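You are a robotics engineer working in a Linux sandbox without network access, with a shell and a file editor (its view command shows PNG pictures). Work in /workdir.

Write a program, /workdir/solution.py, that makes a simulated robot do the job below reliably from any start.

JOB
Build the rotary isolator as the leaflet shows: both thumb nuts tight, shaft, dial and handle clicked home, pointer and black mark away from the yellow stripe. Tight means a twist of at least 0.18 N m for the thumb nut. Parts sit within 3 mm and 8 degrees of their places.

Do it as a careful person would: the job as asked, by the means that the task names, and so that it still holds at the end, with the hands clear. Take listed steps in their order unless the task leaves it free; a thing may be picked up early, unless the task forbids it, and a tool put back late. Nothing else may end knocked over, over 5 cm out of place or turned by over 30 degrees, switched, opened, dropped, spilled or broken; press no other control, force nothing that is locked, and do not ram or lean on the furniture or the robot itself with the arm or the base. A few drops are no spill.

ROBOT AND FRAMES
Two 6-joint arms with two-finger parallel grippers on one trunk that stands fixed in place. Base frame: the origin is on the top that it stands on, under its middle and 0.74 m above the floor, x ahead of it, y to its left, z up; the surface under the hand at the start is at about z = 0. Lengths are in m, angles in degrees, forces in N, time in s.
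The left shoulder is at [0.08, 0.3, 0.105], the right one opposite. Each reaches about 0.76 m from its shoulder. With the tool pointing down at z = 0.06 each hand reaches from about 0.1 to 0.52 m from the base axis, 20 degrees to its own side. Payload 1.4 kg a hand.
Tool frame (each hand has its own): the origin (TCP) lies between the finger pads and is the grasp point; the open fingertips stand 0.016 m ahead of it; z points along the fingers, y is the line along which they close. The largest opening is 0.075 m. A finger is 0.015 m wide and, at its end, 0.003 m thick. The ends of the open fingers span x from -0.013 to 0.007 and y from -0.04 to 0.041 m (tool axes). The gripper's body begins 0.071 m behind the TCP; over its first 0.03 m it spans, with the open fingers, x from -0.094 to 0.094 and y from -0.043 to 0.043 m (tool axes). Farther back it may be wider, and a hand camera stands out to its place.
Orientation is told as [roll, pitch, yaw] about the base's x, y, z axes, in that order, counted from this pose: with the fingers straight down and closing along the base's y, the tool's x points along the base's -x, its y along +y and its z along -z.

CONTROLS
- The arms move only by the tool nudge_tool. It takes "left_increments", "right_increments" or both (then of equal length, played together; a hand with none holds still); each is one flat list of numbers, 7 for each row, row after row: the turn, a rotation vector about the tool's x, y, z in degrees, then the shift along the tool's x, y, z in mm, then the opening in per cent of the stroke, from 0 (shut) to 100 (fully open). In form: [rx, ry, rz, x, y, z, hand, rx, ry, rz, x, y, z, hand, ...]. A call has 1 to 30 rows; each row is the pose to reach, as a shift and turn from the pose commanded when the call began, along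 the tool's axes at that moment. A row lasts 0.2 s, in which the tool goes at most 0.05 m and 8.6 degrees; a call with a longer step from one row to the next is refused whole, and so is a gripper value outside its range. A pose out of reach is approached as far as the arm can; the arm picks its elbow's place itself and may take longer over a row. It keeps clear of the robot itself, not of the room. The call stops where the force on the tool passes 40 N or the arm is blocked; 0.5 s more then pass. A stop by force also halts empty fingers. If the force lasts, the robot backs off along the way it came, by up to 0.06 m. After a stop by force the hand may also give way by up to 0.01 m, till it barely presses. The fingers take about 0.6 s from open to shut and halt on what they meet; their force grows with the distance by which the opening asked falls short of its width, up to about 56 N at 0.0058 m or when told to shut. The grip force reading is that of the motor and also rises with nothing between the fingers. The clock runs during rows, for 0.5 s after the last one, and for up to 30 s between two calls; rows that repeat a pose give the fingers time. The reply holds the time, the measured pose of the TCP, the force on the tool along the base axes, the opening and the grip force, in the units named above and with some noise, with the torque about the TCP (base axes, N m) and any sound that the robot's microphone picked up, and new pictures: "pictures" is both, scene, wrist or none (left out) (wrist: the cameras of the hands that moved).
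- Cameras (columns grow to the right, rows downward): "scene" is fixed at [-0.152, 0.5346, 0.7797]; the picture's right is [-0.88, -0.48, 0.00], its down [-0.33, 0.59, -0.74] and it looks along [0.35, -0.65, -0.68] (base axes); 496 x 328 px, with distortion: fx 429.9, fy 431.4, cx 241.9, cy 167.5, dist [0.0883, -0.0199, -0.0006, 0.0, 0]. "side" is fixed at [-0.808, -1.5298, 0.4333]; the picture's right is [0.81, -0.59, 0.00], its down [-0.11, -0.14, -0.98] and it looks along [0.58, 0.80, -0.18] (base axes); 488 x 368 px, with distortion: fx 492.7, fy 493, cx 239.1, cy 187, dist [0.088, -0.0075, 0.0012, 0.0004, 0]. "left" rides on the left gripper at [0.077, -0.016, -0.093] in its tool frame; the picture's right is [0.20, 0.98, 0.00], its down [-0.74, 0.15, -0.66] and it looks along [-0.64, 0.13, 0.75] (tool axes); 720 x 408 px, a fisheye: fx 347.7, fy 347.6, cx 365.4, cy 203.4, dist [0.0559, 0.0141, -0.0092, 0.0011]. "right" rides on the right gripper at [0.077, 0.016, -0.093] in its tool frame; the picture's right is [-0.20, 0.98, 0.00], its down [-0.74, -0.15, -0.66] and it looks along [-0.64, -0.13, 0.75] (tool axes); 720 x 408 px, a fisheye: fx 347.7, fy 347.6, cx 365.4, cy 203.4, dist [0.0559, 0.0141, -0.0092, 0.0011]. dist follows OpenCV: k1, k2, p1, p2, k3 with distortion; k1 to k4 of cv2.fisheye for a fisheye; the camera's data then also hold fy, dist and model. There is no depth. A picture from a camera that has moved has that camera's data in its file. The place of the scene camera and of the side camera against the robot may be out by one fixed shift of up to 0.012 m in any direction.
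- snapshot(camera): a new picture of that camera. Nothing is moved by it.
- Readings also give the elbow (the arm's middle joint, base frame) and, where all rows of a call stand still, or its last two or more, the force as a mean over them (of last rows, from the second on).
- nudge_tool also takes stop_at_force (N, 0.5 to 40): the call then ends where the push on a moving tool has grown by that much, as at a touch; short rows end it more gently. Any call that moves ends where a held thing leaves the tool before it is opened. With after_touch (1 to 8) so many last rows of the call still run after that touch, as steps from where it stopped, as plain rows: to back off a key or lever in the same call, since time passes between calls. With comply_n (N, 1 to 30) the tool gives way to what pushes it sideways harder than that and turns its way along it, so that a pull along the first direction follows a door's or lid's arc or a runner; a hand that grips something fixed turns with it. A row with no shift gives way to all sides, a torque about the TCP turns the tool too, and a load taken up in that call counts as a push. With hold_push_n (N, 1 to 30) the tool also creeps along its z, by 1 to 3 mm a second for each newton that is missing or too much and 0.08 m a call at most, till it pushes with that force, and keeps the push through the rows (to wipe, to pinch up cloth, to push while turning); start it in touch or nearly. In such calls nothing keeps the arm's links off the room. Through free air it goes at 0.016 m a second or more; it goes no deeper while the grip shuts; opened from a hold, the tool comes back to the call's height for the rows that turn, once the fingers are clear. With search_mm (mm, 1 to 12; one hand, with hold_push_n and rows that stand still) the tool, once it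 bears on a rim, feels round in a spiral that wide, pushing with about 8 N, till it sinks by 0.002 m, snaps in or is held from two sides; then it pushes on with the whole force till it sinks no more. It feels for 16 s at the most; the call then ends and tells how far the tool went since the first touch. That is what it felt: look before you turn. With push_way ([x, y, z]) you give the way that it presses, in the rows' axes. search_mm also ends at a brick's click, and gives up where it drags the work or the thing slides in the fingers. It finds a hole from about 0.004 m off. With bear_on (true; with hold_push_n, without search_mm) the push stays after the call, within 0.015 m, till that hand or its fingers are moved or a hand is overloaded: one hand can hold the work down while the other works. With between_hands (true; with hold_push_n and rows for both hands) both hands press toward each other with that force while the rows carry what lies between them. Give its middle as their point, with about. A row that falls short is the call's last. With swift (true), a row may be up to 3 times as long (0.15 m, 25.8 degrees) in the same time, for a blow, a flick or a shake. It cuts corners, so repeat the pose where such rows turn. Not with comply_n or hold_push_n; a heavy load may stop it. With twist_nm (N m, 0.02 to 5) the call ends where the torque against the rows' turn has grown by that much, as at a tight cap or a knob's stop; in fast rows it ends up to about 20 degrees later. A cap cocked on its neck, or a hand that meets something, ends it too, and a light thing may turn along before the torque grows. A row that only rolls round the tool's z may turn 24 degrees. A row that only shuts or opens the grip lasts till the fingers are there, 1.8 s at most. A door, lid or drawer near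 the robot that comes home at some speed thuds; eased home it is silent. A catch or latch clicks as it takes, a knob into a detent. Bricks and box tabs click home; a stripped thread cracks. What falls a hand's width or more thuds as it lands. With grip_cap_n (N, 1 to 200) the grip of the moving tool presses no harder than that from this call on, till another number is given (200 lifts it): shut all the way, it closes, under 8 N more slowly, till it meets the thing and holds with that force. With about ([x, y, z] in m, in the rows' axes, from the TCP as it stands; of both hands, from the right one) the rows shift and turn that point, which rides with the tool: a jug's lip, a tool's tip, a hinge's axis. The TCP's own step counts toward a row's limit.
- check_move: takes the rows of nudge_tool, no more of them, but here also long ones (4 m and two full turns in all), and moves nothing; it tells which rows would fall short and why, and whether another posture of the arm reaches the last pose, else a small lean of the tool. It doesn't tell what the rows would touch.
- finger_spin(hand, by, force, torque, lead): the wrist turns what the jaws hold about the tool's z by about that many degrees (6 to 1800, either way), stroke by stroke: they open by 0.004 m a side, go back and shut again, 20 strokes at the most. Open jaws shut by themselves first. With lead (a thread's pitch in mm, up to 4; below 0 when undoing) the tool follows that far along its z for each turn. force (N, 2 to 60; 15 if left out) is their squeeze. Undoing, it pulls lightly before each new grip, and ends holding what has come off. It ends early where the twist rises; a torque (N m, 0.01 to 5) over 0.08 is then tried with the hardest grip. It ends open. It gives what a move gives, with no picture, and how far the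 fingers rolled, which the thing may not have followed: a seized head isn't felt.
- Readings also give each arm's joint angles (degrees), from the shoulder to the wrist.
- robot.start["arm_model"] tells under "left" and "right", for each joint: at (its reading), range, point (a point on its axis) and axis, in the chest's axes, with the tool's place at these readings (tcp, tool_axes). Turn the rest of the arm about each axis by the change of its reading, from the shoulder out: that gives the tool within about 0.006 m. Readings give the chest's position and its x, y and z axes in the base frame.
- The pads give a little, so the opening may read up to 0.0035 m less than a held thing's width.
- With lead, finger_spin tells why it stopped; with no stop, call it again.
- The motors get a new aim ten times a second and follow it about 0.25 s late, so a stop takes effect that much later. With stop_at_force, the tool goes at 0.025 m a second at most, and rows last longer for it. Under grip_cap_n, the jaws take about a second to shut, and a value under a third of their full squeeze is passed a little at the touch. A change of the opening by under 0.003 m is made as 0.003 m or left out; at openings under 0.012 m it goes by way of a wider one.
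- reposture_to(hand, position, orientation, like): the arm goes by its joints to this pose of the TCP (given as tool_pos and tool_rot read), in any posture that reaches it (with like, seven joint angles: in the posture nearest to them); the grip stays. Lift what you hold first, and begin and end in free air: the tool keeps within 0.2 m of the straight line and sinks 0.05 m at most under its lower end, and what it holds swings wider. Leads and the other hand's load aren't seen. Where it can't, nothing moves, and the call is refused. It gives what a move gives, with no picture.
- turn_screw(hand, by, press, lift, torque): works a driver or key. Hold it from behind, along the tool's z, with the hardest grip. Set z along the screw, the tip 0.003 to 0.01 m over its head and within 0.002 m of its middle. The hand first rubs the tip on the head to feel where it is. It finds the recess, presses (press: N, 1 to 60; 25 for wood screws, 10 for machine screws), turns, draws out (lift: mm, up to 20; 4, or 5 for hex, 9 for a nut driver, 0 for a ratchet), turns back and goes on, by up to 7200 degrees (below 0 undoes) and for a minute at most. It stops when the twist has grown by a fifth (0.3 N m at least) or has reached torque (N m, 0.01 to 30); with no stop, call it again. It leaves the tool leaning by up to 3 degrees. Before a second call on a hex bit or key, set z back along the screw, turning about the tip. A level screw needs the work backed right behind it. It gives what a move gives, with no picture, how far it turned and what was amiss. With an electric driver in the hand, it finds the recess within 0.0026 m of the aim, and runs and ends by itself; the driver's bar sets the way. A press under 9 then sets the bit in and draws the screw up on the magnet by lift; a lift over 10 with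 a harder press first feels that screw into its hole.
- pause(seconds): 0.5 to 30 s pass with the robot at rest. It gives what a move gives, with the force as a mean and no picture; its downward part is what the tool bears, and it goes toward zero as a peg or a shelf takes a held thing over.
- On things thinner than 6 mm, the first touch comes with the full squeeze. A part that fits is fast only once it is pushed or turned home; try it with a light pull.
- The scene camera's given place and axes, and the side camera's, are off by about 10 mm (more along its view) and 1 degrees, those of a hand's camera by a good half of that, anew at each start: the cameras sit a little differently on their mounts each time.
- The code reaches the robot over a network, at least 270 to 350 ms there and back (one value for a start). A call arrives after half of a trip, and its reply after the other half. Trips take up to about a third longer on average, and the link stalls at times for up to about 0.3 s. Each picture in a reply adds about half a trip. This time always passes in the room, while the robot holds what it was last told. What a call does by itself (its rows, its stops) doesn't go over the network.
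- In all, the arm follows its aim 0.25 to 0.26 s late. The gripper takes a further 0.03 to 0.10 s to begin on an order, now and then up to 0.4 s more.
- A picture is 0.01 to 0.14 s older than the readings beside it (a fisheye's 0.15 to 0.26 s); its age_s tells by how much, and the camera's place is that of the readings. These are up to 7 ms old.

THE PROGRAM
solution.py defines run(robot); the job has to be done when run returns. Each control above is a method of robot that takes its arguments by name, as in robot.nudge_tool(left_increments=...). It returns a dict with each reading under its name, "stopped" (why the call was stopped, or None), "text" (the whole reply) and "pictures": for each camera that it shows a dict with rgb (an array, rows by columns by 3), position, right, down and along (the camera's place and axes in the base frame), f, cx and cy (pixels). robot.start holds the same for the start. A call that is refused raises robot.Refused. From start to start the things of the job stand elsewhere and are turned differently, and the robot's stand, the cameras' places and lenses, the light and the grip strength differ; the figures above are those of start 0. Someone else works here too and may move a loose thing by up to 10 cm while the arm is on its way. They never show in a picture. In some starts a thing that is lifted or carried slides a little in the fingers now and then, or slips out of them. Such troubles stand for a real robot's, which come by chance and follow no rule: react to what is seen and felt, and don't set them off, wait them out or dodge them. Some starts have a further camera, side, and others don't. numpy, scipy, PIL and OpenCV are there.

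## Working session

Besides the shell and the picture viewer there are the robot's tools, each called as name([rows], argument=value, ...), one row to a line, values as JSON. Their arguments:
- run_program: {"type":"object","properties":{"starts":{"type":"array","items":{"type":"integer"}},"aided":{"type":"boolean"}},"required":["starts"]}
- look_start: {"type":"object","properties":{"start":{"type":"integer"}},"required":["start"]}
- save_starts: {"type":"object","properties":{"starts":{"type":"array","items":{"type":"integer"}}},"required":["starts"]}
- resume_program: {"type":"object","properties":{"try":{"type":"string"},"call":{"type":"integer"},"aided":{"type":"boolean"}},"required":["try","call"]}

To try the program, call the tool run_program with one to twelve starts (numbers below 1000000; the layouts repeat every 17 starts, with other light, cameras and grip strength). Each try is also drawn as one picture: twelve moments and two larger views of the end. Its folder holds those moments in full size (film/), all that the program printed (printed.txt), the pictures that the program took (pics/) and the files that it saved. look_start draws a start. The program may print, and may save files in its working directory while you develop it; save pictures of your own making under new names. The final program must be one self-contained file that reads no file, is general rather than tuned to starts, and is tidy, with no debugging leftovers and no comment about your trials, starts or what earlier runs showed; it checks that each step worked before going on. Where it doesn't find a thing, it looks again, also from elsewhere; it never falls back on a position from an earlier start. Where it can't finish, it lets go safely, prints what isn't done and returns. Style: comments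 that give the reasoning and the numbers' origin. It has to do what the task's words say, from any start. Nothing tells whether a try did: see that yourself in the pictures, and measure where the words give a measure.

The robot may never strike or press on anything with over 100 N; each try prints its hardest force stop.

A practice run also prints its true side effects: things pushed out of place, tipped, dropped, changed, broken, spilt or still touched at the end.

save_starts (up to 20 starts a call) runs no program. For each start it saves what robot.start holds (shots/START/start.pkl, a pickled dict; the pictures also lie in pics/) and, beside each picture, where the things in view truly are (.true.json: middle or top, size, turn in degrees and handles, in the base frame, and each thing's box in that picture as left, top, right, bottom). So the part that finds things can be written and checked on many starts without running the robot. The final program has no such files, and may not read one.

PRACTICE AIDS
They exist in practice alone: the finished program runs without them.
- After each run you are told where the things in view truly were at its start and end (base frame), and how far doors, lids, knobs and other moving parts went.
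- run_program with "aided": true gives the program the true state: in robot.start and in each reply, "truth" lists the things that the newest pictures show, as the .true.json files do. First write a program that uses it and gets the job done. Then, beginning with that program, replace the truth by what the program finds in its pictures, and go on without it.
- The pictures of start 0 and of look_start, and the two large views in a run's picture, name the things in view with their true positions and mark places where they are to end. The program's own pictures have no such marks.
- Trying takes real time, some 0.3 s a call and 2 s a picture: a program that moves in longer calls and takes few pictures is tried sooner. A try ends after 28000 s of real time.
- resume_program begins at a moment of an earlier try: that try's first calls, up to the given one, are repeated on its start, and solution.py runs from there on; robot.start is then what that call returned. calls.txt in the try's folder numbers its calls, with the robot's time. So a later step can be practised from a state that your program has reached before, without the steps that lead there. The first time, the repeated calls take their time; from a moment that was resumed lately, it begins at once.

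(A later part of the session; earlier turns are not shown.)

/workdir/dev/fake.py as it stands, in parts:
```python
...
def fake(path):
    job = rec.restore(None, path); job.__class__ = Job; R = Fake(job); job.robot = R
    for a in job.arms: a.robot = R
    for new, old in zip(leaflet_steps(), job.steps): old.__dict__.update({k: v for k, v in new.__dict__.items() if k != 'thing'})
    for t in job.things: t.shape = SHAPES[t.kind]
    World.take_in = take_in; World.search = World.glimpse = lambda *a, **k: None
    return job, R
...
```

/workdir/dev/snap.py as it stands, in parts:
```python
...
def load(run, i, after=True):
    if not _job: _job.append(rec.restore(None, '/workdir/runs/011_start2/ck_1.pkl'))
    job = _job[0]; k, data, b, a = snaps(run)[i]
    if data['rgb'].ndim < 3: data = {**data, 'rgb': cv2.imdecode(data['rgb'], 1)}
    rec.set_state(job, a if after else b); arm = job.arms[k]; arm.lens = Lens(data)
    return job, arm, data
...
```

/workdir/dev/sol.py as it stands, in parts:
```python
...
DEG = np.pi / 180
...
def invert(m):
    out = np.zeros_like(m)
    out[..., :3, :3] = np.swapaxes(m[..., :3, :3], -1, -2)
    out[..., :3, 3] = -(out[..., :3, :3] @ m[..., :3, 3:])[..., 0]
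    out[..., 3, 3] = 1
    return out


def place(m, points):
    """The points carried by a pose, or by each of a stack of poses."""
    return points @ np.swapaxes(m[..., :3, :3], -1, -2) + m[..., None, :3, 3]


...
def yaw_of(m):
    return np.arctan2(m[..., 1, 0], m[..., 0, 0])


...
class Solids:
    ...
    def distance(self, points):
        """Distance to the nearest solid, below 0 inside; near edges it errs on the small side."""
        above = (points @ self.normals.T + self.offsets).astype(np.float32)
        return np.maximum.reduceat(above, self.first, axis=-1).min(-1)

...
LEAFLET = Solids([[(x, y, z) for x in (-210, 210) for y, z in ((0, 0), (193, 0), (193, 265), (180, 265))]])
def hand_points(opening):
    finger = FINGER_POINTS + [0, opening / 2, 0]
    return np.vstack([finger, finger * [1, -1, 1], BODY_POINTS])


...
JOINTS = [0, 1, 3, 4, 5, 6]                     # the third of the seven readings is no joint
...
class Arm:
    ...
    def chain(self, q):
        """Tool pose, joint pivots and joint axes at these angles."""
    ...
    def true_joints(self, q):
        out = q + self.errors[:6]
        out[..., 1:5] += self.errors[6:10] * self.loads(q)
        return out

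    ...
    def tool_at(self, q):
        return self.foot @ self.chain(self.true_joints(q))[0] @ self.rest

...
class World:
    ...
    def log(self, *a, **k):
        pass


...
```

```bash
cd /workdir/dev; python - <<'E'
import pickle, numpy as np
np.set_printoptions(linewidth=200, suppress=True, precision=1)
L = pickle.load(open('/workdir/runs/037_start32/log.pkl', 'rb'))
for i in range(738, 751):
    n, k, o = L[i]
    if n == 'nudge_tool': print(i, np.array(o['right_tool_pos']) * 1000, np.array(o['right_tool_rot']), np.array(o['right_joint angles'])[[0,1,3,4,5,6]], np.array(o['right_contact_force']), np.array(o['right_moment']) * 10, o['right_width'], o['right_grip_force'], np.array(k['right_increments'][-7:-1]))
E
python snap.py 037_start32 192,193,194,195 160,0,600,330 1.7
```

```text
738 [295.  -46.  139.2] [ -0.8 -20.3  -6. ] [ 49.7  11.5  87.9  69.5 107.1  54.1] [-0.7 -1.2 -0.4] [ 0.2 -0.2  0.6] 0.0549 55.3 [ 1.1  0.7  0.2  2.7 -1.7  3.5]
739 [293.6 -47.7 130.7] [ -1.5 -19.9  -5.8] [ 49.7  11.6  89.6  68.4 107.2  54.2] [-1.  -0.9 -0.9] [-0.2  0.2  0. ] 0.0549 54.6 [ 0.1  0.  -0.1  3.  -0.2  7.5]
740 [294.6 -46.7 103.6] [ -1.4 -19.9  -6. ] [ 49.7  11.9  95.3  62.4 107.1  54.3] [0.9 2.1 0.9] [-0.2  0.  -0.1] 0.0549 54.3 [ 0.  -0.  -0.   9.2  0.9 24.3]
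741 [294.5 -45.4 101.3] [ -1.2 -20.   -5.9] [ 49.8  12.   95.8  61.7 107.1  54.4] [0.3 1.5 3.2] [0.2 0.  0.2] 0.0549 54.1 [-0.  -0.  -0.   1.4  0.1  3.7]
742 [294.4 -45.9 100.5] [ -0.9 -20.1  -6.1] [ 49.8  11.7  96.5  61.1 107.1  54.4] [-0.6  2.2 11.6] [-1.8  1.  -0.4] 0.0549 54.6 [ 0.2  0.3 -0.   1.4  0.4  3.5]
743 [293.9 -45.6 100. ] [ -0.9 -20.3  -6. ] [ 49.9  11.5  96.8  60.7 107.2  54.4] [-0.4  1.8 17. ] [-3.1  1.8 -0.7] 0.0549 55.0 [-0.  -0.   0.   1.   0.1  2.8]
744 [294.3 -46.3  99.5] [ -0.6 -20.5  -6.2] [ 49.8  11.2  97.3  60.2 107.3  54.4] [-1.1  0.2 21.3] [-4.6  1.8 -0.5] 0.0549 54.2 [-0.  -0.   0.   0.7  0.1  1.9]
745 [294.1 -46.4  99.1] [ -0.7 -20.6  -6.1] [ 49.9  11.2  97.4  60.1 107.4  54.4] [-1.9  1.  23.4] [-4.8  2.1 -1.1] 0.0549 55.0 [ 0.   0.  -0.   0.7  0.1  1.9]
746 [293.1 -47.2  97.3] [ -0.9 -20.5  -6. ] [ 49.9  11.1  97.9  59.9 107.4  54.4] [-1.3  1.4 25.4] [-5.6  2.3 -1.2] 0.0549 54.6 [ 0.  -0.  -0.   0.7  0.1  1.9]
747 [292.9 -47.3  95.8] [ -1.  -20.6  -5.9] [ 50.   11.1  98.2  59.6 107.5  54.4] [-2.2  0.6 26.8] [-5.   2.5 -1.3] 0.0549 55.3 [ 0.  -0.  -0.   0.7  0.1  1.9]
748 [294.3 -46.3 100.5] [ -0.4 -21.   -6.2] [ 49.9  10.7  97.7  59.8 107.5  54.3] [-1.9 -0.3 11.4] [-2.9  1.4 -0.5] 0.0549 55.0 [-0.2 -0.6  0.  -2.  -2.6 -9.3]
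749 [293.3 -48.6 145.1] [ -1.1 -20.6  -5.8] [ 49.9  11.   87.1  70.8 107.6  54.2] [-2.4 -2.4 -3.5] [ 0.1 -0.2  0. ] 0.0549 55.1 [  0.    0.    0.  -18.2  -1.5 -46.5]
218
```

View /workdir/v/a.png

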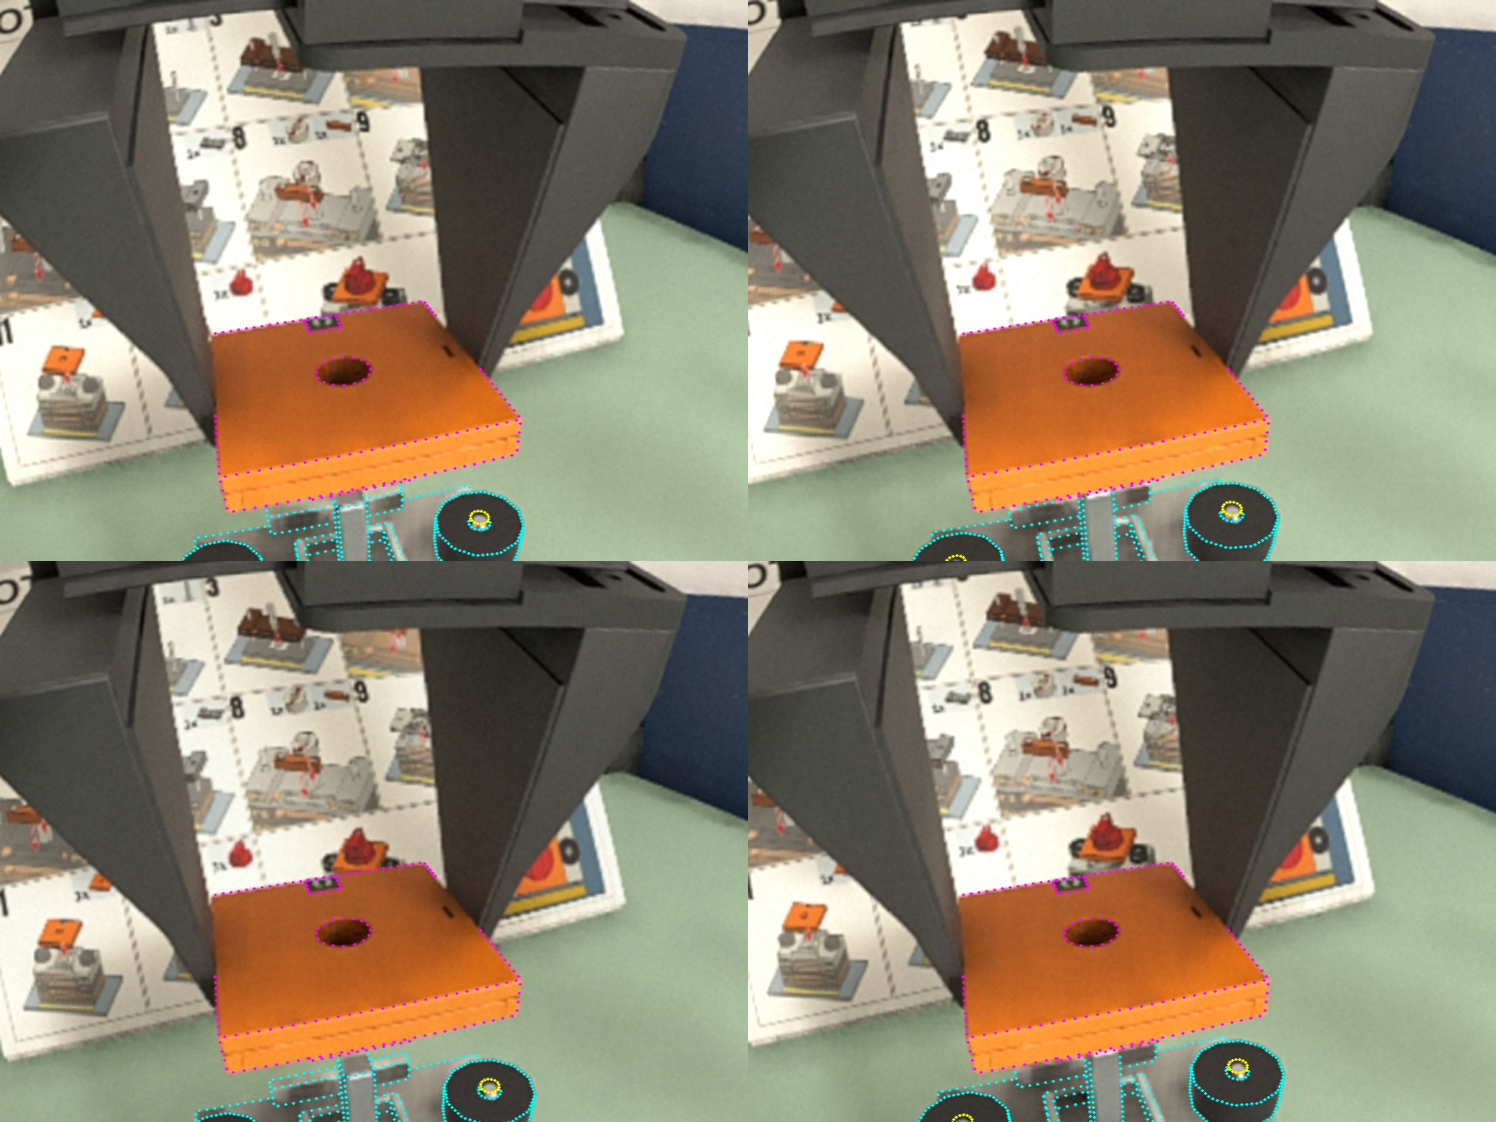

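```bash
cd /workdir/dev; grep -vE "^check|^  new" ../runs/037_start46/dev.txt | cut -c1-190 | awk '/^  / {n++; next} {if (n) printf "   (%d fits) ", n; n=0; print}' | sed -n '8,48p' | grep -v TROUBLE; python - <<'E'
import snap, parts, pickle
from sol import *
L = pickle.load(open('/workdir/runs/037_start46/log.pkl', 'rb'))
for i in range(13, 50):
    n, k, o = L[i]
    if n == 'nudge_tool' and 'left_increments' in k: print(i, (np.array(o['left_tool_pos']) * 1000).round(), np.array(o['left_joint angles'])[[0,1,3,4,5,6]].round(), o['left_contact_force'], len(k['left_increments']) // 7, str(o['stopped'])[:55])
E
```

```text
   (5 fits) PIC 6 call 10
   (7 fits) PIC 7 call 12
leaflet  (np.float32(1.6384807), np.float64(430.0), np.float64(-28.0), np.float64(-0.767944870877505))
leave  [-44.55 -43.94 -42.38 -38.97 -37.51 -33.18 -33.18 -33.18 -29.11 -26.52 -20.29 -10.29  -0.29   9.71  19.71  29.71  39.71  49.71  59.71  69.71  79.71  89.71  99.71 109.71 119.71 129.71]
CALL 13 51.0 stopped in row 20 (left hand): the arm was blocked; the commanded pose is now the measured one
STEP  survey 1
PIC 8 call 17
   (12 fits) PIC 9 call 19
   (5 fits) PIC 10 call 22
   (12 fits) PIC 11 call 24
   (5 fits) PIC 12 call 26
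   (10 fits) PIC 13 call 28
   (5 fits) leaflet  (np.float32(1.6527106), np.float64(436.0), np.float64(-34.0), np.float64(-0.8028514559173916))
leave  [-43.35 -40.93 -37.91 -35.11 -33.68 -33.68 -32.66 -26.4  -22.35 -14.41  -4.41   5.59  15.59  25.59  35.59  45.59  55.59  65.59  75.59  85.59  95.59 105.59 115.59 125.59 135.59 145.59]
CALL 29 101.0 stopped in row 15 (left hand): the arm was blocked; the commanded pose is now the measured one
STEP  survey 2
CALL 31 103.1 stopped in row 4 (left hand): the arm was blocked; the commanded pose is now the measured one
STEP  survey 3
CALL 33 105.6 stopped in row 5 (left hand): the force on the tool passed its limit at 40 N (the readings are from after the stop); the commanded pose is n
STEP  survey 4
PIC 14 call 37
   (8 fits) PIC 15 call 40
   (7 fits) PIC 16 call 42
   (3 fits) PIC 17 call 44
   (12 fits) PIC 18 call 47
   (7 fits) PIC 19 call 49
   (9 fits) leaflet  (np.float32(1.6324633), np.float64(442.0), np.float64(-40.0), np.float64(-0.767944870877505))
leave  [-40.12 -39.72 -34.89 -32.54 -32.54 -31.45 -31.45 -27.63 -19.    -9.     1.    11.    21.    31.    41.    51.    61.    71.    81.    91.   101.   111.   121.   131.   141.   151.  ]
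PIC 20 call 54
   (10 fits) PIC 21 call 56
   (8 fits) PIC 22 call 58
   (7 fits) PIC 23 call 60
   (5 fits) PIC 24 call 63
PIC 25 call 66
PIC 26 call 68
leaflet  (np.float32(1.5958582), np.float64(442.0), np.float64(-40.0), np.float64(-0.767944870877505))
CHECKPOINT e 68
13 [255. 336. 124.] [ -9.  -5. 110.  77.  90.  -9.] [-3.9, 0.3, -0.4] 21 stopped in row 20 (left hand): the arm was blocked; the
15 [391. 222. 120.] [12. 25. 76. 79. 90. 12.] [4.0, -0.1, 0.6] 14 None
29 [297. 306. 122.] [ -2.   2. 103.  75.  90.  -1.] [-3.5, -1.5, -1.6] 19 stopped in row 15 (left hand): the arm was blocked; the
31 [295. 307. 157.] [-2.  3. 95. 84. 90. -1.] [1.7, 0.5, 1.3] 10 stopped in row 4 (left hand): the arm was blocked; the 
33 [325. 289. 176.] [ 2.  7. 85. 86. 90.  2.] [3.4, -0.8, 1.8] 9 stopped in row 5 (left hand): the force on the tool pas
35 [384. 219. 122.] [12. 23. 77. 80. 90. 12.] [2.3, -0.1, 1.3] 6 None
```

View /workdir/runs/037_start46/film.png

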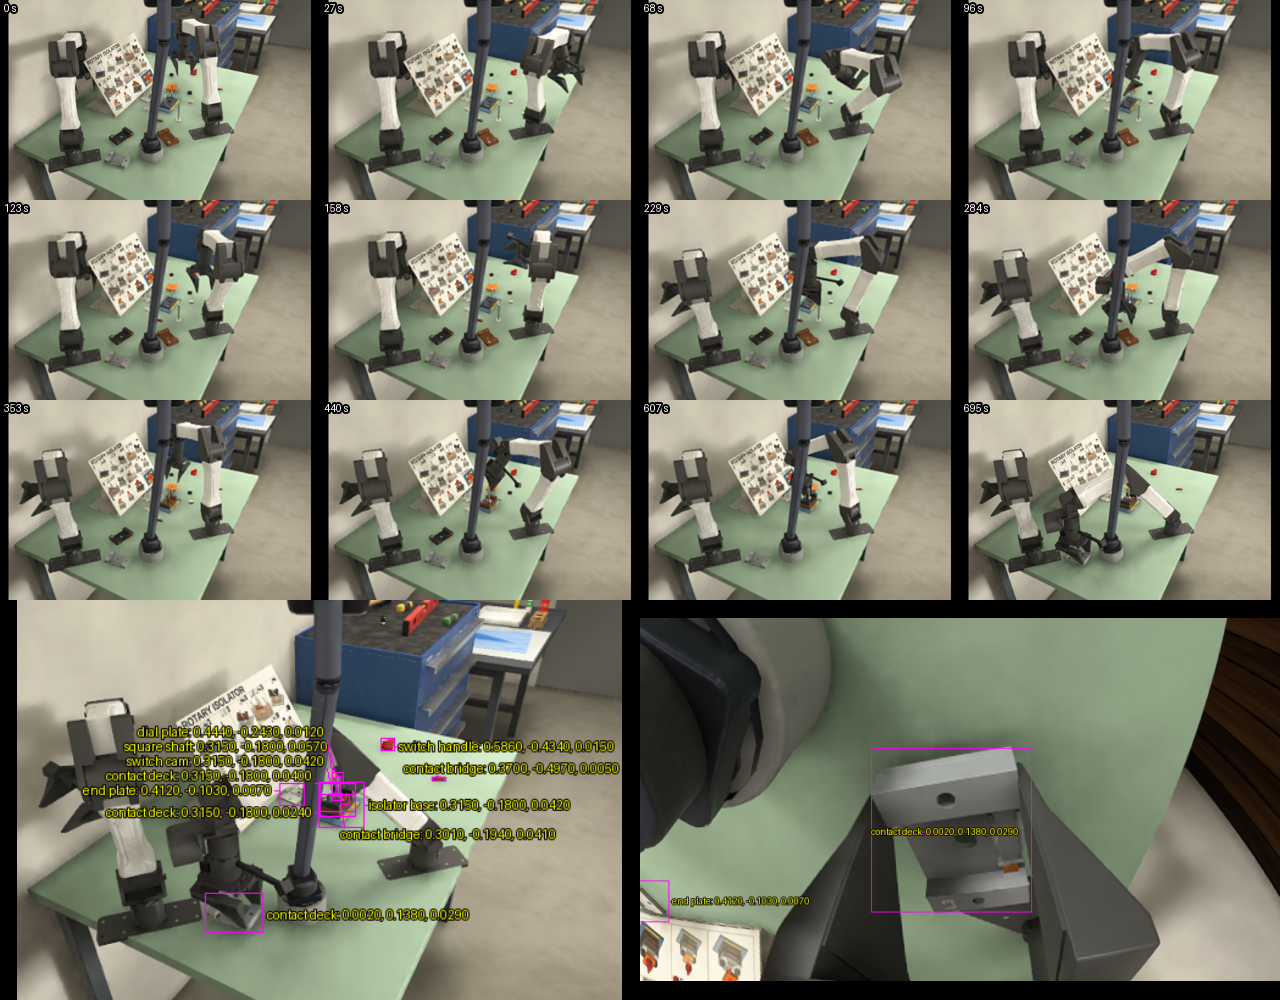

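```bash
cd /workdir/dev; grep -h -A12 '"leaflet"' ../shots/12/pics/*scene*.true.json ../shots/1/pics/*scene*.true.json 2>/dev/null | tr -d ' \n' | cut -c1-400; echo; python - <<'E'
import fake, rec, sys, parts, pickle
from sol import *
L = pickle.load(open('/workdir/runs/037_start46/log.pkl', 'rb'))
job, R = fake.fake('/workdir/runs/037_start46/ck_e.pkl'); l = job.arms[1]
print(l.errors[:6] / DEG, job.leaflet[:2, 3], yaw_of(job.leaflet) / DEG)
for f in job.fences:
    n = f[:2] @ job.leaflet[:2, :2]
    if n[1] > .9: print('fence', n, -(f[:2] @ job.leaflet[:2, 3] + f[2]))
for i in (0, 13, 29, 31, 33):
    q = np.array(L[i][2]['left_joint angles'])[JOINTS] * DEG; T = invert(job.leaflet) @ l.tool_at(q); h = place(T, hand_points(75))
    piv = place(invert(job.leaflet) @ l.foot, l.chain(l.true_joints(q))[1])
    print(i, T[:3, 3].round(), 'hand max y', h[h[:, 1].argmax()].round(), 'gap', LEAFLET.distance(h).min().round(), h[LEAFLET.distance(h).argmin()].round(), 'wrist', piv[3:].round().tolist())
job, R = fake.fake('/workdir/runs/037_start46/ck_7.pkl')
E
grep -A30 "^CHECKPOINT 7" ../runs/037_start46/dev.txt | grep -vE "^  [a-z ]+ [rl] m=|^PIC|^settle" | cut -c1-200 | head; grep -B12 -m1 "right arm finds no free" ../runs/037_start46/dev.txt | grep -vE "^  [a-z ]+ [rl] m=|^PIC|^settle" | cut -c1-220
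```

```text
[-2.11  0.76  0.3   2.95 -0.27 -0.32] [442. -40.] -43.99999999999999
fence [0.12 0.99] 249.8785221673569
fence [0.05 1.  ] 253.2501019850095
fence [-0.12  0.99] 343.8
fence [-0.39  0.92] 467.60614870773287
0 [-247.  157.  115.] hand max y [-225.  272.  178.] gap -37.0 [-173.  155.  147.] wrist [[-207.0, 203.0, 351.0], [-178.0, 221.0, 275.0], [-212.0, 197.0, 242.0]]
13 [-422.  138.  120.] hand max y [-401.  256.  179.] gap 100.0 [-310.  170.  185.] wrist [[-385.0, 194.0, 355.0], [-365.0, 219.0, 277.0], [-389.0, 183.0, 246.0]]
29 [-372.  149.  117.] hand max y [-351.  265.  179.] gap 50.0 [-260.  179.  183.] wrist [[-335.0, 199.0, 353.0], [-311.0, 223.0, 277.0], [-338.0, 191.0, 244.0]]
31 [-375.  148.  153.] hand max y [-353.  265.  214.] gap 52.0 [-262.  179.  218.] wrist [[-335.0, 199.0, 389.0], [-312.0, 223.0, 311.0], [-340.0, 191.0, 280.0]]
33 [-342.  159.  171.] hand max y [-321.  273.  237.] gap 21.0 [-231.  186.  240.] wrist [[-310.0, 200.0, 409.0], [-283.0, 225.0, 334.0], [-311.0, 196.0, 300.0]]
CHECKPOINT 7 307
STEP  grey deck 0
fetch  grey deck ((37, 0, 0, 0, 0, 0), np.float64(6.4))
check  every row is in reach
check  every row is in reach
check  every row is in reach
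shut  55.3 57.5
slides  [0.75 0.7  0.7 ]
held  [ -36.53   -0.02   21.95 -180.      0.03    0.76]
TROUBLE  the right arm finds no free way
check  every row is in reach
shut  55.3 57.5
slides  [0.75 0.7  0.7 ]
held  [ -36.53   -0.02   21.95 -180.      0.03    0.76]
TROUBLE  the right arm finds no free way
```

```bash
cd /workdir; wc -l dev/src/*.py; cat dev/build.sh; cat dev/cfg.json
```

```text
    99 dev/src/a_maths.py
   233 dev/src/b_shapes.py
   204 dev/src/c_arm.py
   235 dev/src/d_picture.py
   432 dev/src/e_world.py
   334 dev/src/f_moves.py
   330 dev/src/g_hands.py
   249 dev/src/h_job.py
   113 dev/src/i_nuts.py
    70 dev/src/j_run.py
  2299 total
#!/bin/bash
cd /workdir/dev; cat src/*.py > sol.py
{}
```

```bash
cd /workdir; cat dev/src/f_moves.py
```

```text
# --------------------------------------------------------------------------- moving about

FAR = 30.0                                      # gaps beyond this are not worked out
SPOTS = CHART[::12, ::12].reshape(-1, 3)
# The robot won't move nearer to itself than some balls and rods allow; these were fitted, within
# 4 mm, to what check_move passes.  A ball is x, y, z, radius; a finger's y counts from its pad.
LINK_RADIUS = 54.0
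CAMERA_BALL = np.array([77.0, 16, -93, 22])
HAND_BALLS = np.array([[-11.0, 0, -80, 43], [-67, 0, -83, 44]])
FINGER_BALLS = np.array([[-5.0, -2, -3, 15], [-10, -4, -57, 32], [-75, 20, -62, 11]])
POLE_RODS = (((32, 0, 0), (-123, 0, 450), 22), ((6, 0, 0), (6, 0, 35), 49))


class Trouble(Exception):
    """A step did not work; the state of things has been noted, so it can be tried anew."""


class Mover(World):
    """Plans and makes moves that keep clear of everything known."""

    def __init__(self, robot):
        super().__init__(robot)
        self.robot, self.surveyed = robot, False
        self.random = np.random.default_rng(0)
        # Postures with the hand up and its camera looking down, to choose views and detours from.
        low, high = np.array([[-125, -50, 40, -20, 30, -115], [125, 60, 150, 85, 150, 115]]) * DEG
        for arm in self.arms:
            q = self.random.uniform(low, high, (100000, 6))
            tool = in_lots(arm.tool_at, q, 5000)
            camera = tool @ arm.mount
            arm.park = arm.home
            arm.postures = q[(camera[:, 2, 2] < -0.72) & (camera[:, 2, 3] < 370) & (tool[:, 2, 3] > 110)]
        for arm in self.arms:
            self.glimpse(arm, self.take_in(arm, robot.start["pictures"][arm.side]))

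    def other(self, arm):
        return self.arms[arm is self.arms[0]]

    @staticmethod
    def links(pivots):
        """Points along upper arm, forearm and wrist."""
        share = np.array([0.25, 0.5, 0.75, 1.0])[:, None]
        return np.concatenate([pivots[..., i, None, :] * (1 - share) + pivots[..., i + 1, None, :] * share
                               for i in range(1, 5)], -2)

    @staticmethod
    def hand_gap(in_hand, shape, opening):
        """Gap between the gripper and a shape at each of these poses in the tool's frame."""
        gap = np.full(len(in_hand), FAR)
        near = hand_distance(place(in_hand, shape.middle[None])[:, 0], opening) < shape.radius + FAR
        if near.any():
            tips = hand_points(opening)
            tips = tips[tips[:, 2] > -12]
            gap[near] = np.minimum(hand_distance(place(in_hand[near], shape.hull_points), opening).min(1),
                                   shape.distance(place(invert(in_hand[near]), tips)).min(1))
        return np.minimum(gap, FAR)

    @staticmethod
    def part_gap(poses, shape, other):
        """Gap between a shape at each of these poses in another's frame, and that other."""
        gap = np.full(len(poses), FAR)
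        near = other.distance(place(poses, shape.middle[None])[:, 0]) < shape.radius + FAR
        if near.any():
            gap[near] = np.minimum(other.distance(place(poses[near], shape.hull_points)).min(1),
                                   shape.distance(place(invert(poses[near]), other.hull_points)).min(1))
        return np.minimum(gap, FAR)

    def own_gap(self, arm, q, opening):
        """Gap of an arm to the pole, the arms' feet and its own shoulder and upper arm: as the
        robot's own check sees it, which goes by the readings, and as it truly is."""
        tool, pivots, _ = arm.chain(q)
        finger = FINGER_BALLS + [0, opening / 2, 0, 0]
        balls = np.vstack([CAMERA_BALL * [1, -np.sign(arm.shoulder[1]), 1, 1], HAND_BALLS, finger, finger * [1, -1, 1, 1]])
        middles, ahead = place(tool, balls[:, :3]), (pivots[:, 1] - pivots[:, 0]) * [1, 1, 0]
        motor = arm.shoulder + 44 * ahead / norm(ahead)[:, None] + 97 * UP
        gaps = [norm(middles - motor[:, None]) - 25, rod_distance(middles, pivots[:, 1], pivots[:, 2]) - 42]
        gaps += [norm(np.maximum(np.abs(middles - a.shoulder) - [7, 72, 46], 0)) - 33 for a in self.arms]
        gaps = [gap - balls[:, 3] for gap in gaps]
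        points = np.concatenate([middles, self.links(pivots)], 1)
        radii = np.r_[balls[:, 3], np.full(points.shape[1] - len(balls), LINK_RADIUS)]
        gaps += [rod_distance(points, np.array(a), np.array(b)) - radius - radii for a, b, radius in POLE_RODS]
        gripper, true = hand_points(opening), arm.tool_at(q)
        gaps += [FIXTURES.distance(place(true, gripper[gripper[:, 0] < 10][::3])) - 3,
                 FIXTURES.distance(place(true, arm.mount[None, :3, 3])) - 18]
        return np.concatenate(gaps, 1).min(1)

    def room_gap(self, arm, q, opening, load=None, parked=False):
        """Gap of the arm to the robot, and to the leaflet and the fences less 10 mm for what the
        chart may be off.  The other arm counts as it stands, or as parked."""
        def links(arm, q):
            return self.links(place(arm.foot, arm.chain(arm.true_joints(q))[1]))

        tools, gaps = arm.tool_at(q), [self.own_gap(arm, q, opening)]
        hand, limbs = place(tools, hand_points(opening)[::3]), links(arm, q)
        if load is not None:
            part = place(tools @ load[1], load[0].hull_points[::6])
            gaps.append(FIXTURES.distance(part + 2 * UP).min(1))
            hand = np.concatenate([hand, part], 1)
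        other = self.other(arm)
        stands = other.park if parked else other.q
        theirs = cKDTree(np.vstack([links(other, stands), place(other.tool_at(stands), hand_points(STROKE)[::3])]))
        gaps += [theirs.query(hand[:, ::4])[0].min(1) - LINK_RADIUS - 10, theirs.query(limbs)[0].min(1) - 2 * LINK_RADIUS - 10]
        for points, radius in ((hand, 10), (limbs, LINK_RADIUS + 10)):
            gaps.append(-(points[..., :2] @ self.fences[:, :2].T + self.fences[:, 2]).max((1, 2)) - radius)
            if self.leaflet is not None:
                # An arm whose camera has not yet seen known things may be 30 mm off the chart.
                doubt = 30 / (1 + arm.sure_looks)
                gaps.append(LEAFLET.distance(place(invert(self.leaflet), points)).min(1) - radius - doubt)
        if not self.surveyed:
            # Until the table is known, stay over the height of any part and near the shoulder.
            gaps += [hand[..., 2].min(1) - 115, 370 - norm(hand[..., :2] - arm.shoulder[:2]).max(1)]
        return np.min(gaps, axis=0)

    def things_gap(self, tools, opening, ignore=(), load=None):
        """Gap of the gripper, and of its load (shape, pose in hand), to the things."""
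        gap = np.full(len(tools), FAR)
        for thing in self.found():
            if thing not in ignore and not isinstance(thing.parent, Arm):
                at = thing.world
                gap = np.minimum(gap, self.hand_gap(invert(tools) @ at, thing.shape, opening))
                if load is not None:
                    gap = np.minimum(gap, self.part_gap(invert(at) @ tools @ load[1], load[0], thing.shape))
        return gap

    def gap(self, arm, q):
        """Gap of the arm as it is, with what it holds, to everything."""
        if len(q) > LOT:
            return in_lots(lambda some: self.gap(arm, some), q)
        load = arm.held and (arm.held.shape, arm.held.pose)
        tools, lowest = arm.tool_at(q), hand_points(arm.opening)
        if load:
            lowest = np.vstack([lowest, place(load[1], load[0].corners)])
        return np.min([self.room_gap(arm, q, arm.opening, load), self.things_gap(tools, arm.opening, (), load),
                       place(tools, lowest)[..., 2].min(1)], axis=0)

    def route(self, arm, goal, start=None, margin=14.0):
        """Corners of a free way to a posture, or None.  It goes straight in the joints if it
        can, else back along the fingers, across and in, else round by some raised posture."""
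        start = arm.q if start is None else start
        ends = np.array([start, goal])
        end_gaps, end_places = self.gap(arm, ends), arm.tool_at(ends)[:, :3, 3]
        known = {}

        def free(a, b):
            key = a.tobytes() + b.tobytes()
            if key not in known:
                q = arm.between(a, b, pace=0.4)
                # Near either end the way may be as narrow as it is there.
                away = norm(arm.tool_at(q)[:, None, :3, 3] - end_places)
                needed = end_gaps - 1.5 + 0.1 * np.maximum(away - 30, 0) + np.clip(-end_gaps, 0, 0.4 * away)
                needed = np.minimum(needed.min(1), margin)
                known[key] = all((self.gap(arm, q[k::3]) >= needed[k::3]).all() for k in range(min(3, len(q))))
            return known[key]

        def raised_by(q, height):
            goal = shift(z=max(height - 55, 0)) @ arm.tool_at(q) @ shift(z=-min(height, 55))
            return arm.solve(goal, q, turn_weight=20.0)[0] if height else q

        heights = (0, 25, 55, 90, 130)
        outs, ins = ([raised_by(q, h) for h in heights] for q in ends)
        pairs = sorted(itertools.product(range(len(heights)), repeat=2), key=sum)
        ways = [[outs[i], ins[j]] for i, j in pairs]
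        detours = arm.postures[np.argsort(norm(arm.postures - start) + norm(arm.postures - goal))[:300]]
        detours = detours[self.gap(arm, detours) > margin][::3][:25]
        ways += [[outs[i], via, ins[j]] for i, j in ((1, 1), (3, 1), (1, 3), (3, 3), (0, 0)) for via in detours]
        refusals = 0
        for way in ways:
            corners = [start] + way + [goal]
            corners = [start] + [b for a, b in zip(corners, corners[1:]) if a is not b and norm(a - b) > 0]
            if refusals < 12 and all(free(a, b) for a, b in zip(corners, corners[1:])):
                if self.allowed(arm, corners):
                    return corners
                refusals += 1
        return None

    def allowed(self, arm, corners):
        """Whether the robot's own check passes the way, with the fingers as they are."""
        q = np.vstack([arm.between(a, b) for a, b in zip(corners, corners[1:])] or corners)
        rows = arm.rows(arm.chain(q[::-(len(q) // 30 + 1)][::-1])[0])
        try:
            reply = self.robot.check_move(**{f"{arm.side}_increments": rows.round(3).ravel().tolist()})
        except self.robot.Refused:
            return False
        self.log("check", None, None, reply["text"][:200])
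        return "every row is in reach" in reply["text"]

    def follow_route(self, arm, corners, look=False, **options):
        """Go along the corners, resting a row at each so that the lagging arm does not cut it.
        A part is carried at half the pace."""
        legs = [arm.between(a, b, 0.5 if arm.held else 1.0) for a, b in zip(corners, corners[1:])] or [corners[0][None]]
        path = np.vstack([np.vstack([leg, leg[-1:]]) for leg in legs])
        return self.step(arm, path, look=look, **options)

    def step(self, arm, path, look=False, still=0, **options):
        """Run a path, with a picture at its end if asked; that has to wait for the arm to rest."""
        if not arm.play(path, max(still, 2 * look), look, **options):
            raise Trouble(f"the {arm.side} arm was stopped: {arm.reply['stopped']}")
        if "out of reach" in arm.reply["text"] and norm((arm.read - arm.chain(path[-1])[0])[:3, 3]) > 5:
            raise Trouble(f"the {arm.side} arm falls short of its aim")
        if look:
            return self.take_in(arm, arm.reply["pictures"][arm.side])

    def look(self, arm):
        return self.step(arm, arm.q[None], look=True)

    def rest(self, arm):
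        """Park an arm out of the other's way."""
        if norm(arm.q - arm.park) > 3 * DEG:
            corners = self.route(arm, arm.park)
            if corners:
                self.follow_route(arm, corners)

    def choose_park(self, arm):
        """A raised posture on the arm's own side, well clear of everything."""
        choice = np.vstack([arm.home, arm.postures])
        hand = place(arm.tool_at(choice), BODY_POINTS)
        aside = (hand[..., 1] * np.sign(arm.shoulder[1])).min(1) > 210
        choice = choice[aside & (norm(hand[..., :2] - arm.shoulder[:2]).min(1) > 130)]
        arm.park = choice[np.argmax(np.minimum(self.gap(arm, choice), 28) - norm(choice - arm.home))]

    def view(self, arm, spots, worth, farthest=460.0):
        """Take a picture from the posture that shows most of what the spots are worth.
        Returns it and which spots it shows."""
        mask = cv2.dilate(self.finger_mask(arm), np.ones((41, 41)))

        def sharpness(q):
            cameras = arm.tool_at(q) @ arm.mount
            points = place(invert(cameras), spots)
            pixels, reach = arm.lens.project(points), norm(points)
            shown = arm.lens.shows(pixels, 45) & (reach < farthest) & (cameras[:, 2:3, 3] > 0.62 * reach)
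            return (shown & (sample(mask, pixels, cv2.INTER_NEAREST) == 0)) * (1.3 - 0.6 * reach / farthest)

        merit = in_lots(lambda q: sharpness(q) @ worth, arm.postures) * (1 - 0.05 * norm(arm.postures - arm.q))
        # New postures tell more about the arm's errors, and show what was hidden before.
        used = np.array([q for a, q, _ in self.glimpses if a is arm][-8:] + [arm.q])
        merit *= 1 - 0.5 * np.exp(-(norm(arm.postures[:, None] - used).min(1) / 0.6) ** 2)
        order = np.argsort(-merit)
        for group in np.array_split(order, 10):
            group = group[(merit[group] > 0) & (self.gap(arm, arm.postures[group]) > 18)]
            for i in group[:3]:
                corners = self.route(arm, arm.postures[i])
                if corners:
                    return self.follow_route(arm, corners, look=True), sharpness(arm.postures[i:i + 1])[0] > 0
        return None, None

    def survey(self, wanted, worth, arms, pictures):
        """Look over the table until `wanted()` holds, each time at what is worth most of the
        SPOTS; their worth falls as they are seen."""
        nearer = np.argmin([norm(SPOTS - arm.shoulder) for arm in self.arms], axis=0)
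        own = {arm: nearer == i for i, arm in enumerate(self.arms)}
        arm = arms[0]
        for _ in range(pictures):
            if wanted():
                break
            beyond = (SPOTS[:, :2] @ self.fences[:, :2].T + self.fences[:, 2]).max(1) > 100
            arm = max(arms, key=lambda a: (worth * ~beyond)[own[a]].sum() * (2 if a is arm else 1))
            self.rest(self.other(arm))
            keep = worth > 0.01 * worth.max()
            picture, shown = self.view(arm, SPOTS[keep], (worth * np.where(beyond, 0.3, 1))[keep])
            if picture is None:
                worth[own[arm]] *= 0.3
                continue
            worth[np.flatnonzero(keep)[shown]] *= 0.12
            self.drop_doubtful()
            self.search(arm, picture)
            self.glimpse(arm, picture, anew=not self.surveyed)
        return wanted()

    def within_reach(self):
        """Worth of the SPOTS for a search of the whole table."""
        reach = np.min([norm(SPOTS - arm.shoulder) for arm in self.arms], axis=0)
        return np.clip((620 - reach) / 150, 0, 1) * np.clip((SPOTS[:, 0] + 80) / 160, 0, 1)

    def leave_leaflet(self, arm):
        """A hand may start under the leaflet's sloping board.  It then first draws out along the
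        board without turning, as any other move could catch it."""
        if self.leaflet is None:
            return
        way = self.leaflet[:3, 0] * np.sign((invert(self.leaflet) @ arm.tool)[0, 3])
        tools = pose(at=np.outer(np.arange(0, 260, 10), way)) @ arm.tool
        gaps = LEAFLET.distance(place(invert(self.leaflet) @ tools, hand_points(arm.opening))).min(1)
        self.log("leave", None, None, gaps)
        for tool in tools[np.argmax(gaps >= min(70, gaps.max())):0:-1] if gaps[0] < 45 else []:
            path = arm.line(tool, 10.0)
            if path is not None:
                self.step(arm, path, still=1)
                break

    def tie_in(self, arm):
        """Have an arm look at what the other has found.  Until it has, the two may be 7 degrees
        at odds, and what it finds would be charted centimetres off."""
        self.rest(self.other(arm))
        for _ in range(8):
            known = self.found()
            if arm.sure_looks >= 4 or not known:
                return
            worth = np.array([t.shape.radius * min(t.seen, 2) for t in known])
            picture, _ = self.view(arm, np.array([t.middle for t in known]), worth)
            if picture is None:
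                return
            self.glimpse(arm, picture)

    def explore(self):
        """Find the leaflet and the parts.  One arm goes first: the other stays where it is until
        the leaflet, which may stand right beside it, is on the chart."""
        worth = self.within_reach()
        for pictures in (6, 2, 2):
            self.survey(lambda: False, worth, self.arms[:1], pictures)
            self.find_leaflet()
            if self.leaflet is not None:
                break
        self.leave_leaflet(self.arms[1])
        self.arms[1].park = self.arms[1].q
        self.tie_in(self.arms[1])
        self.survey(lambda: False, worth, self.arms[::-1], 3)
        self.survey(lambda: not self.missing() and all(t.seen > 1 for t in self.things if t.shape.radius > 40),
                    worth, self.arms[::-1], 10)
        self.find_leaflet()
        self.surveyed = True
        for arm in self.arms:
            self.choose_park(arm)

    def look_for(self, wanted, around):
        """Search round a place, then everywhere."""
        near = np.exp(-0.5 * (norm(SPOTS - around * [1, 1, 0]) / 80) ** 2)
        return self.survey(wanted, near, self.arms, 4) or self.survey(wanted, self.within_reach(), self.arms, 12)

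    def drop_doubtful(self, misses=2):
        """A loose thing that pictures fail to show where it should be is missing again."""
        for thing in self.found():
            if thing.parent is None and thing.misses >= min(misses, thing.seen):
                thing.last, thing.pose = thing.pose[:3, 3], None
```

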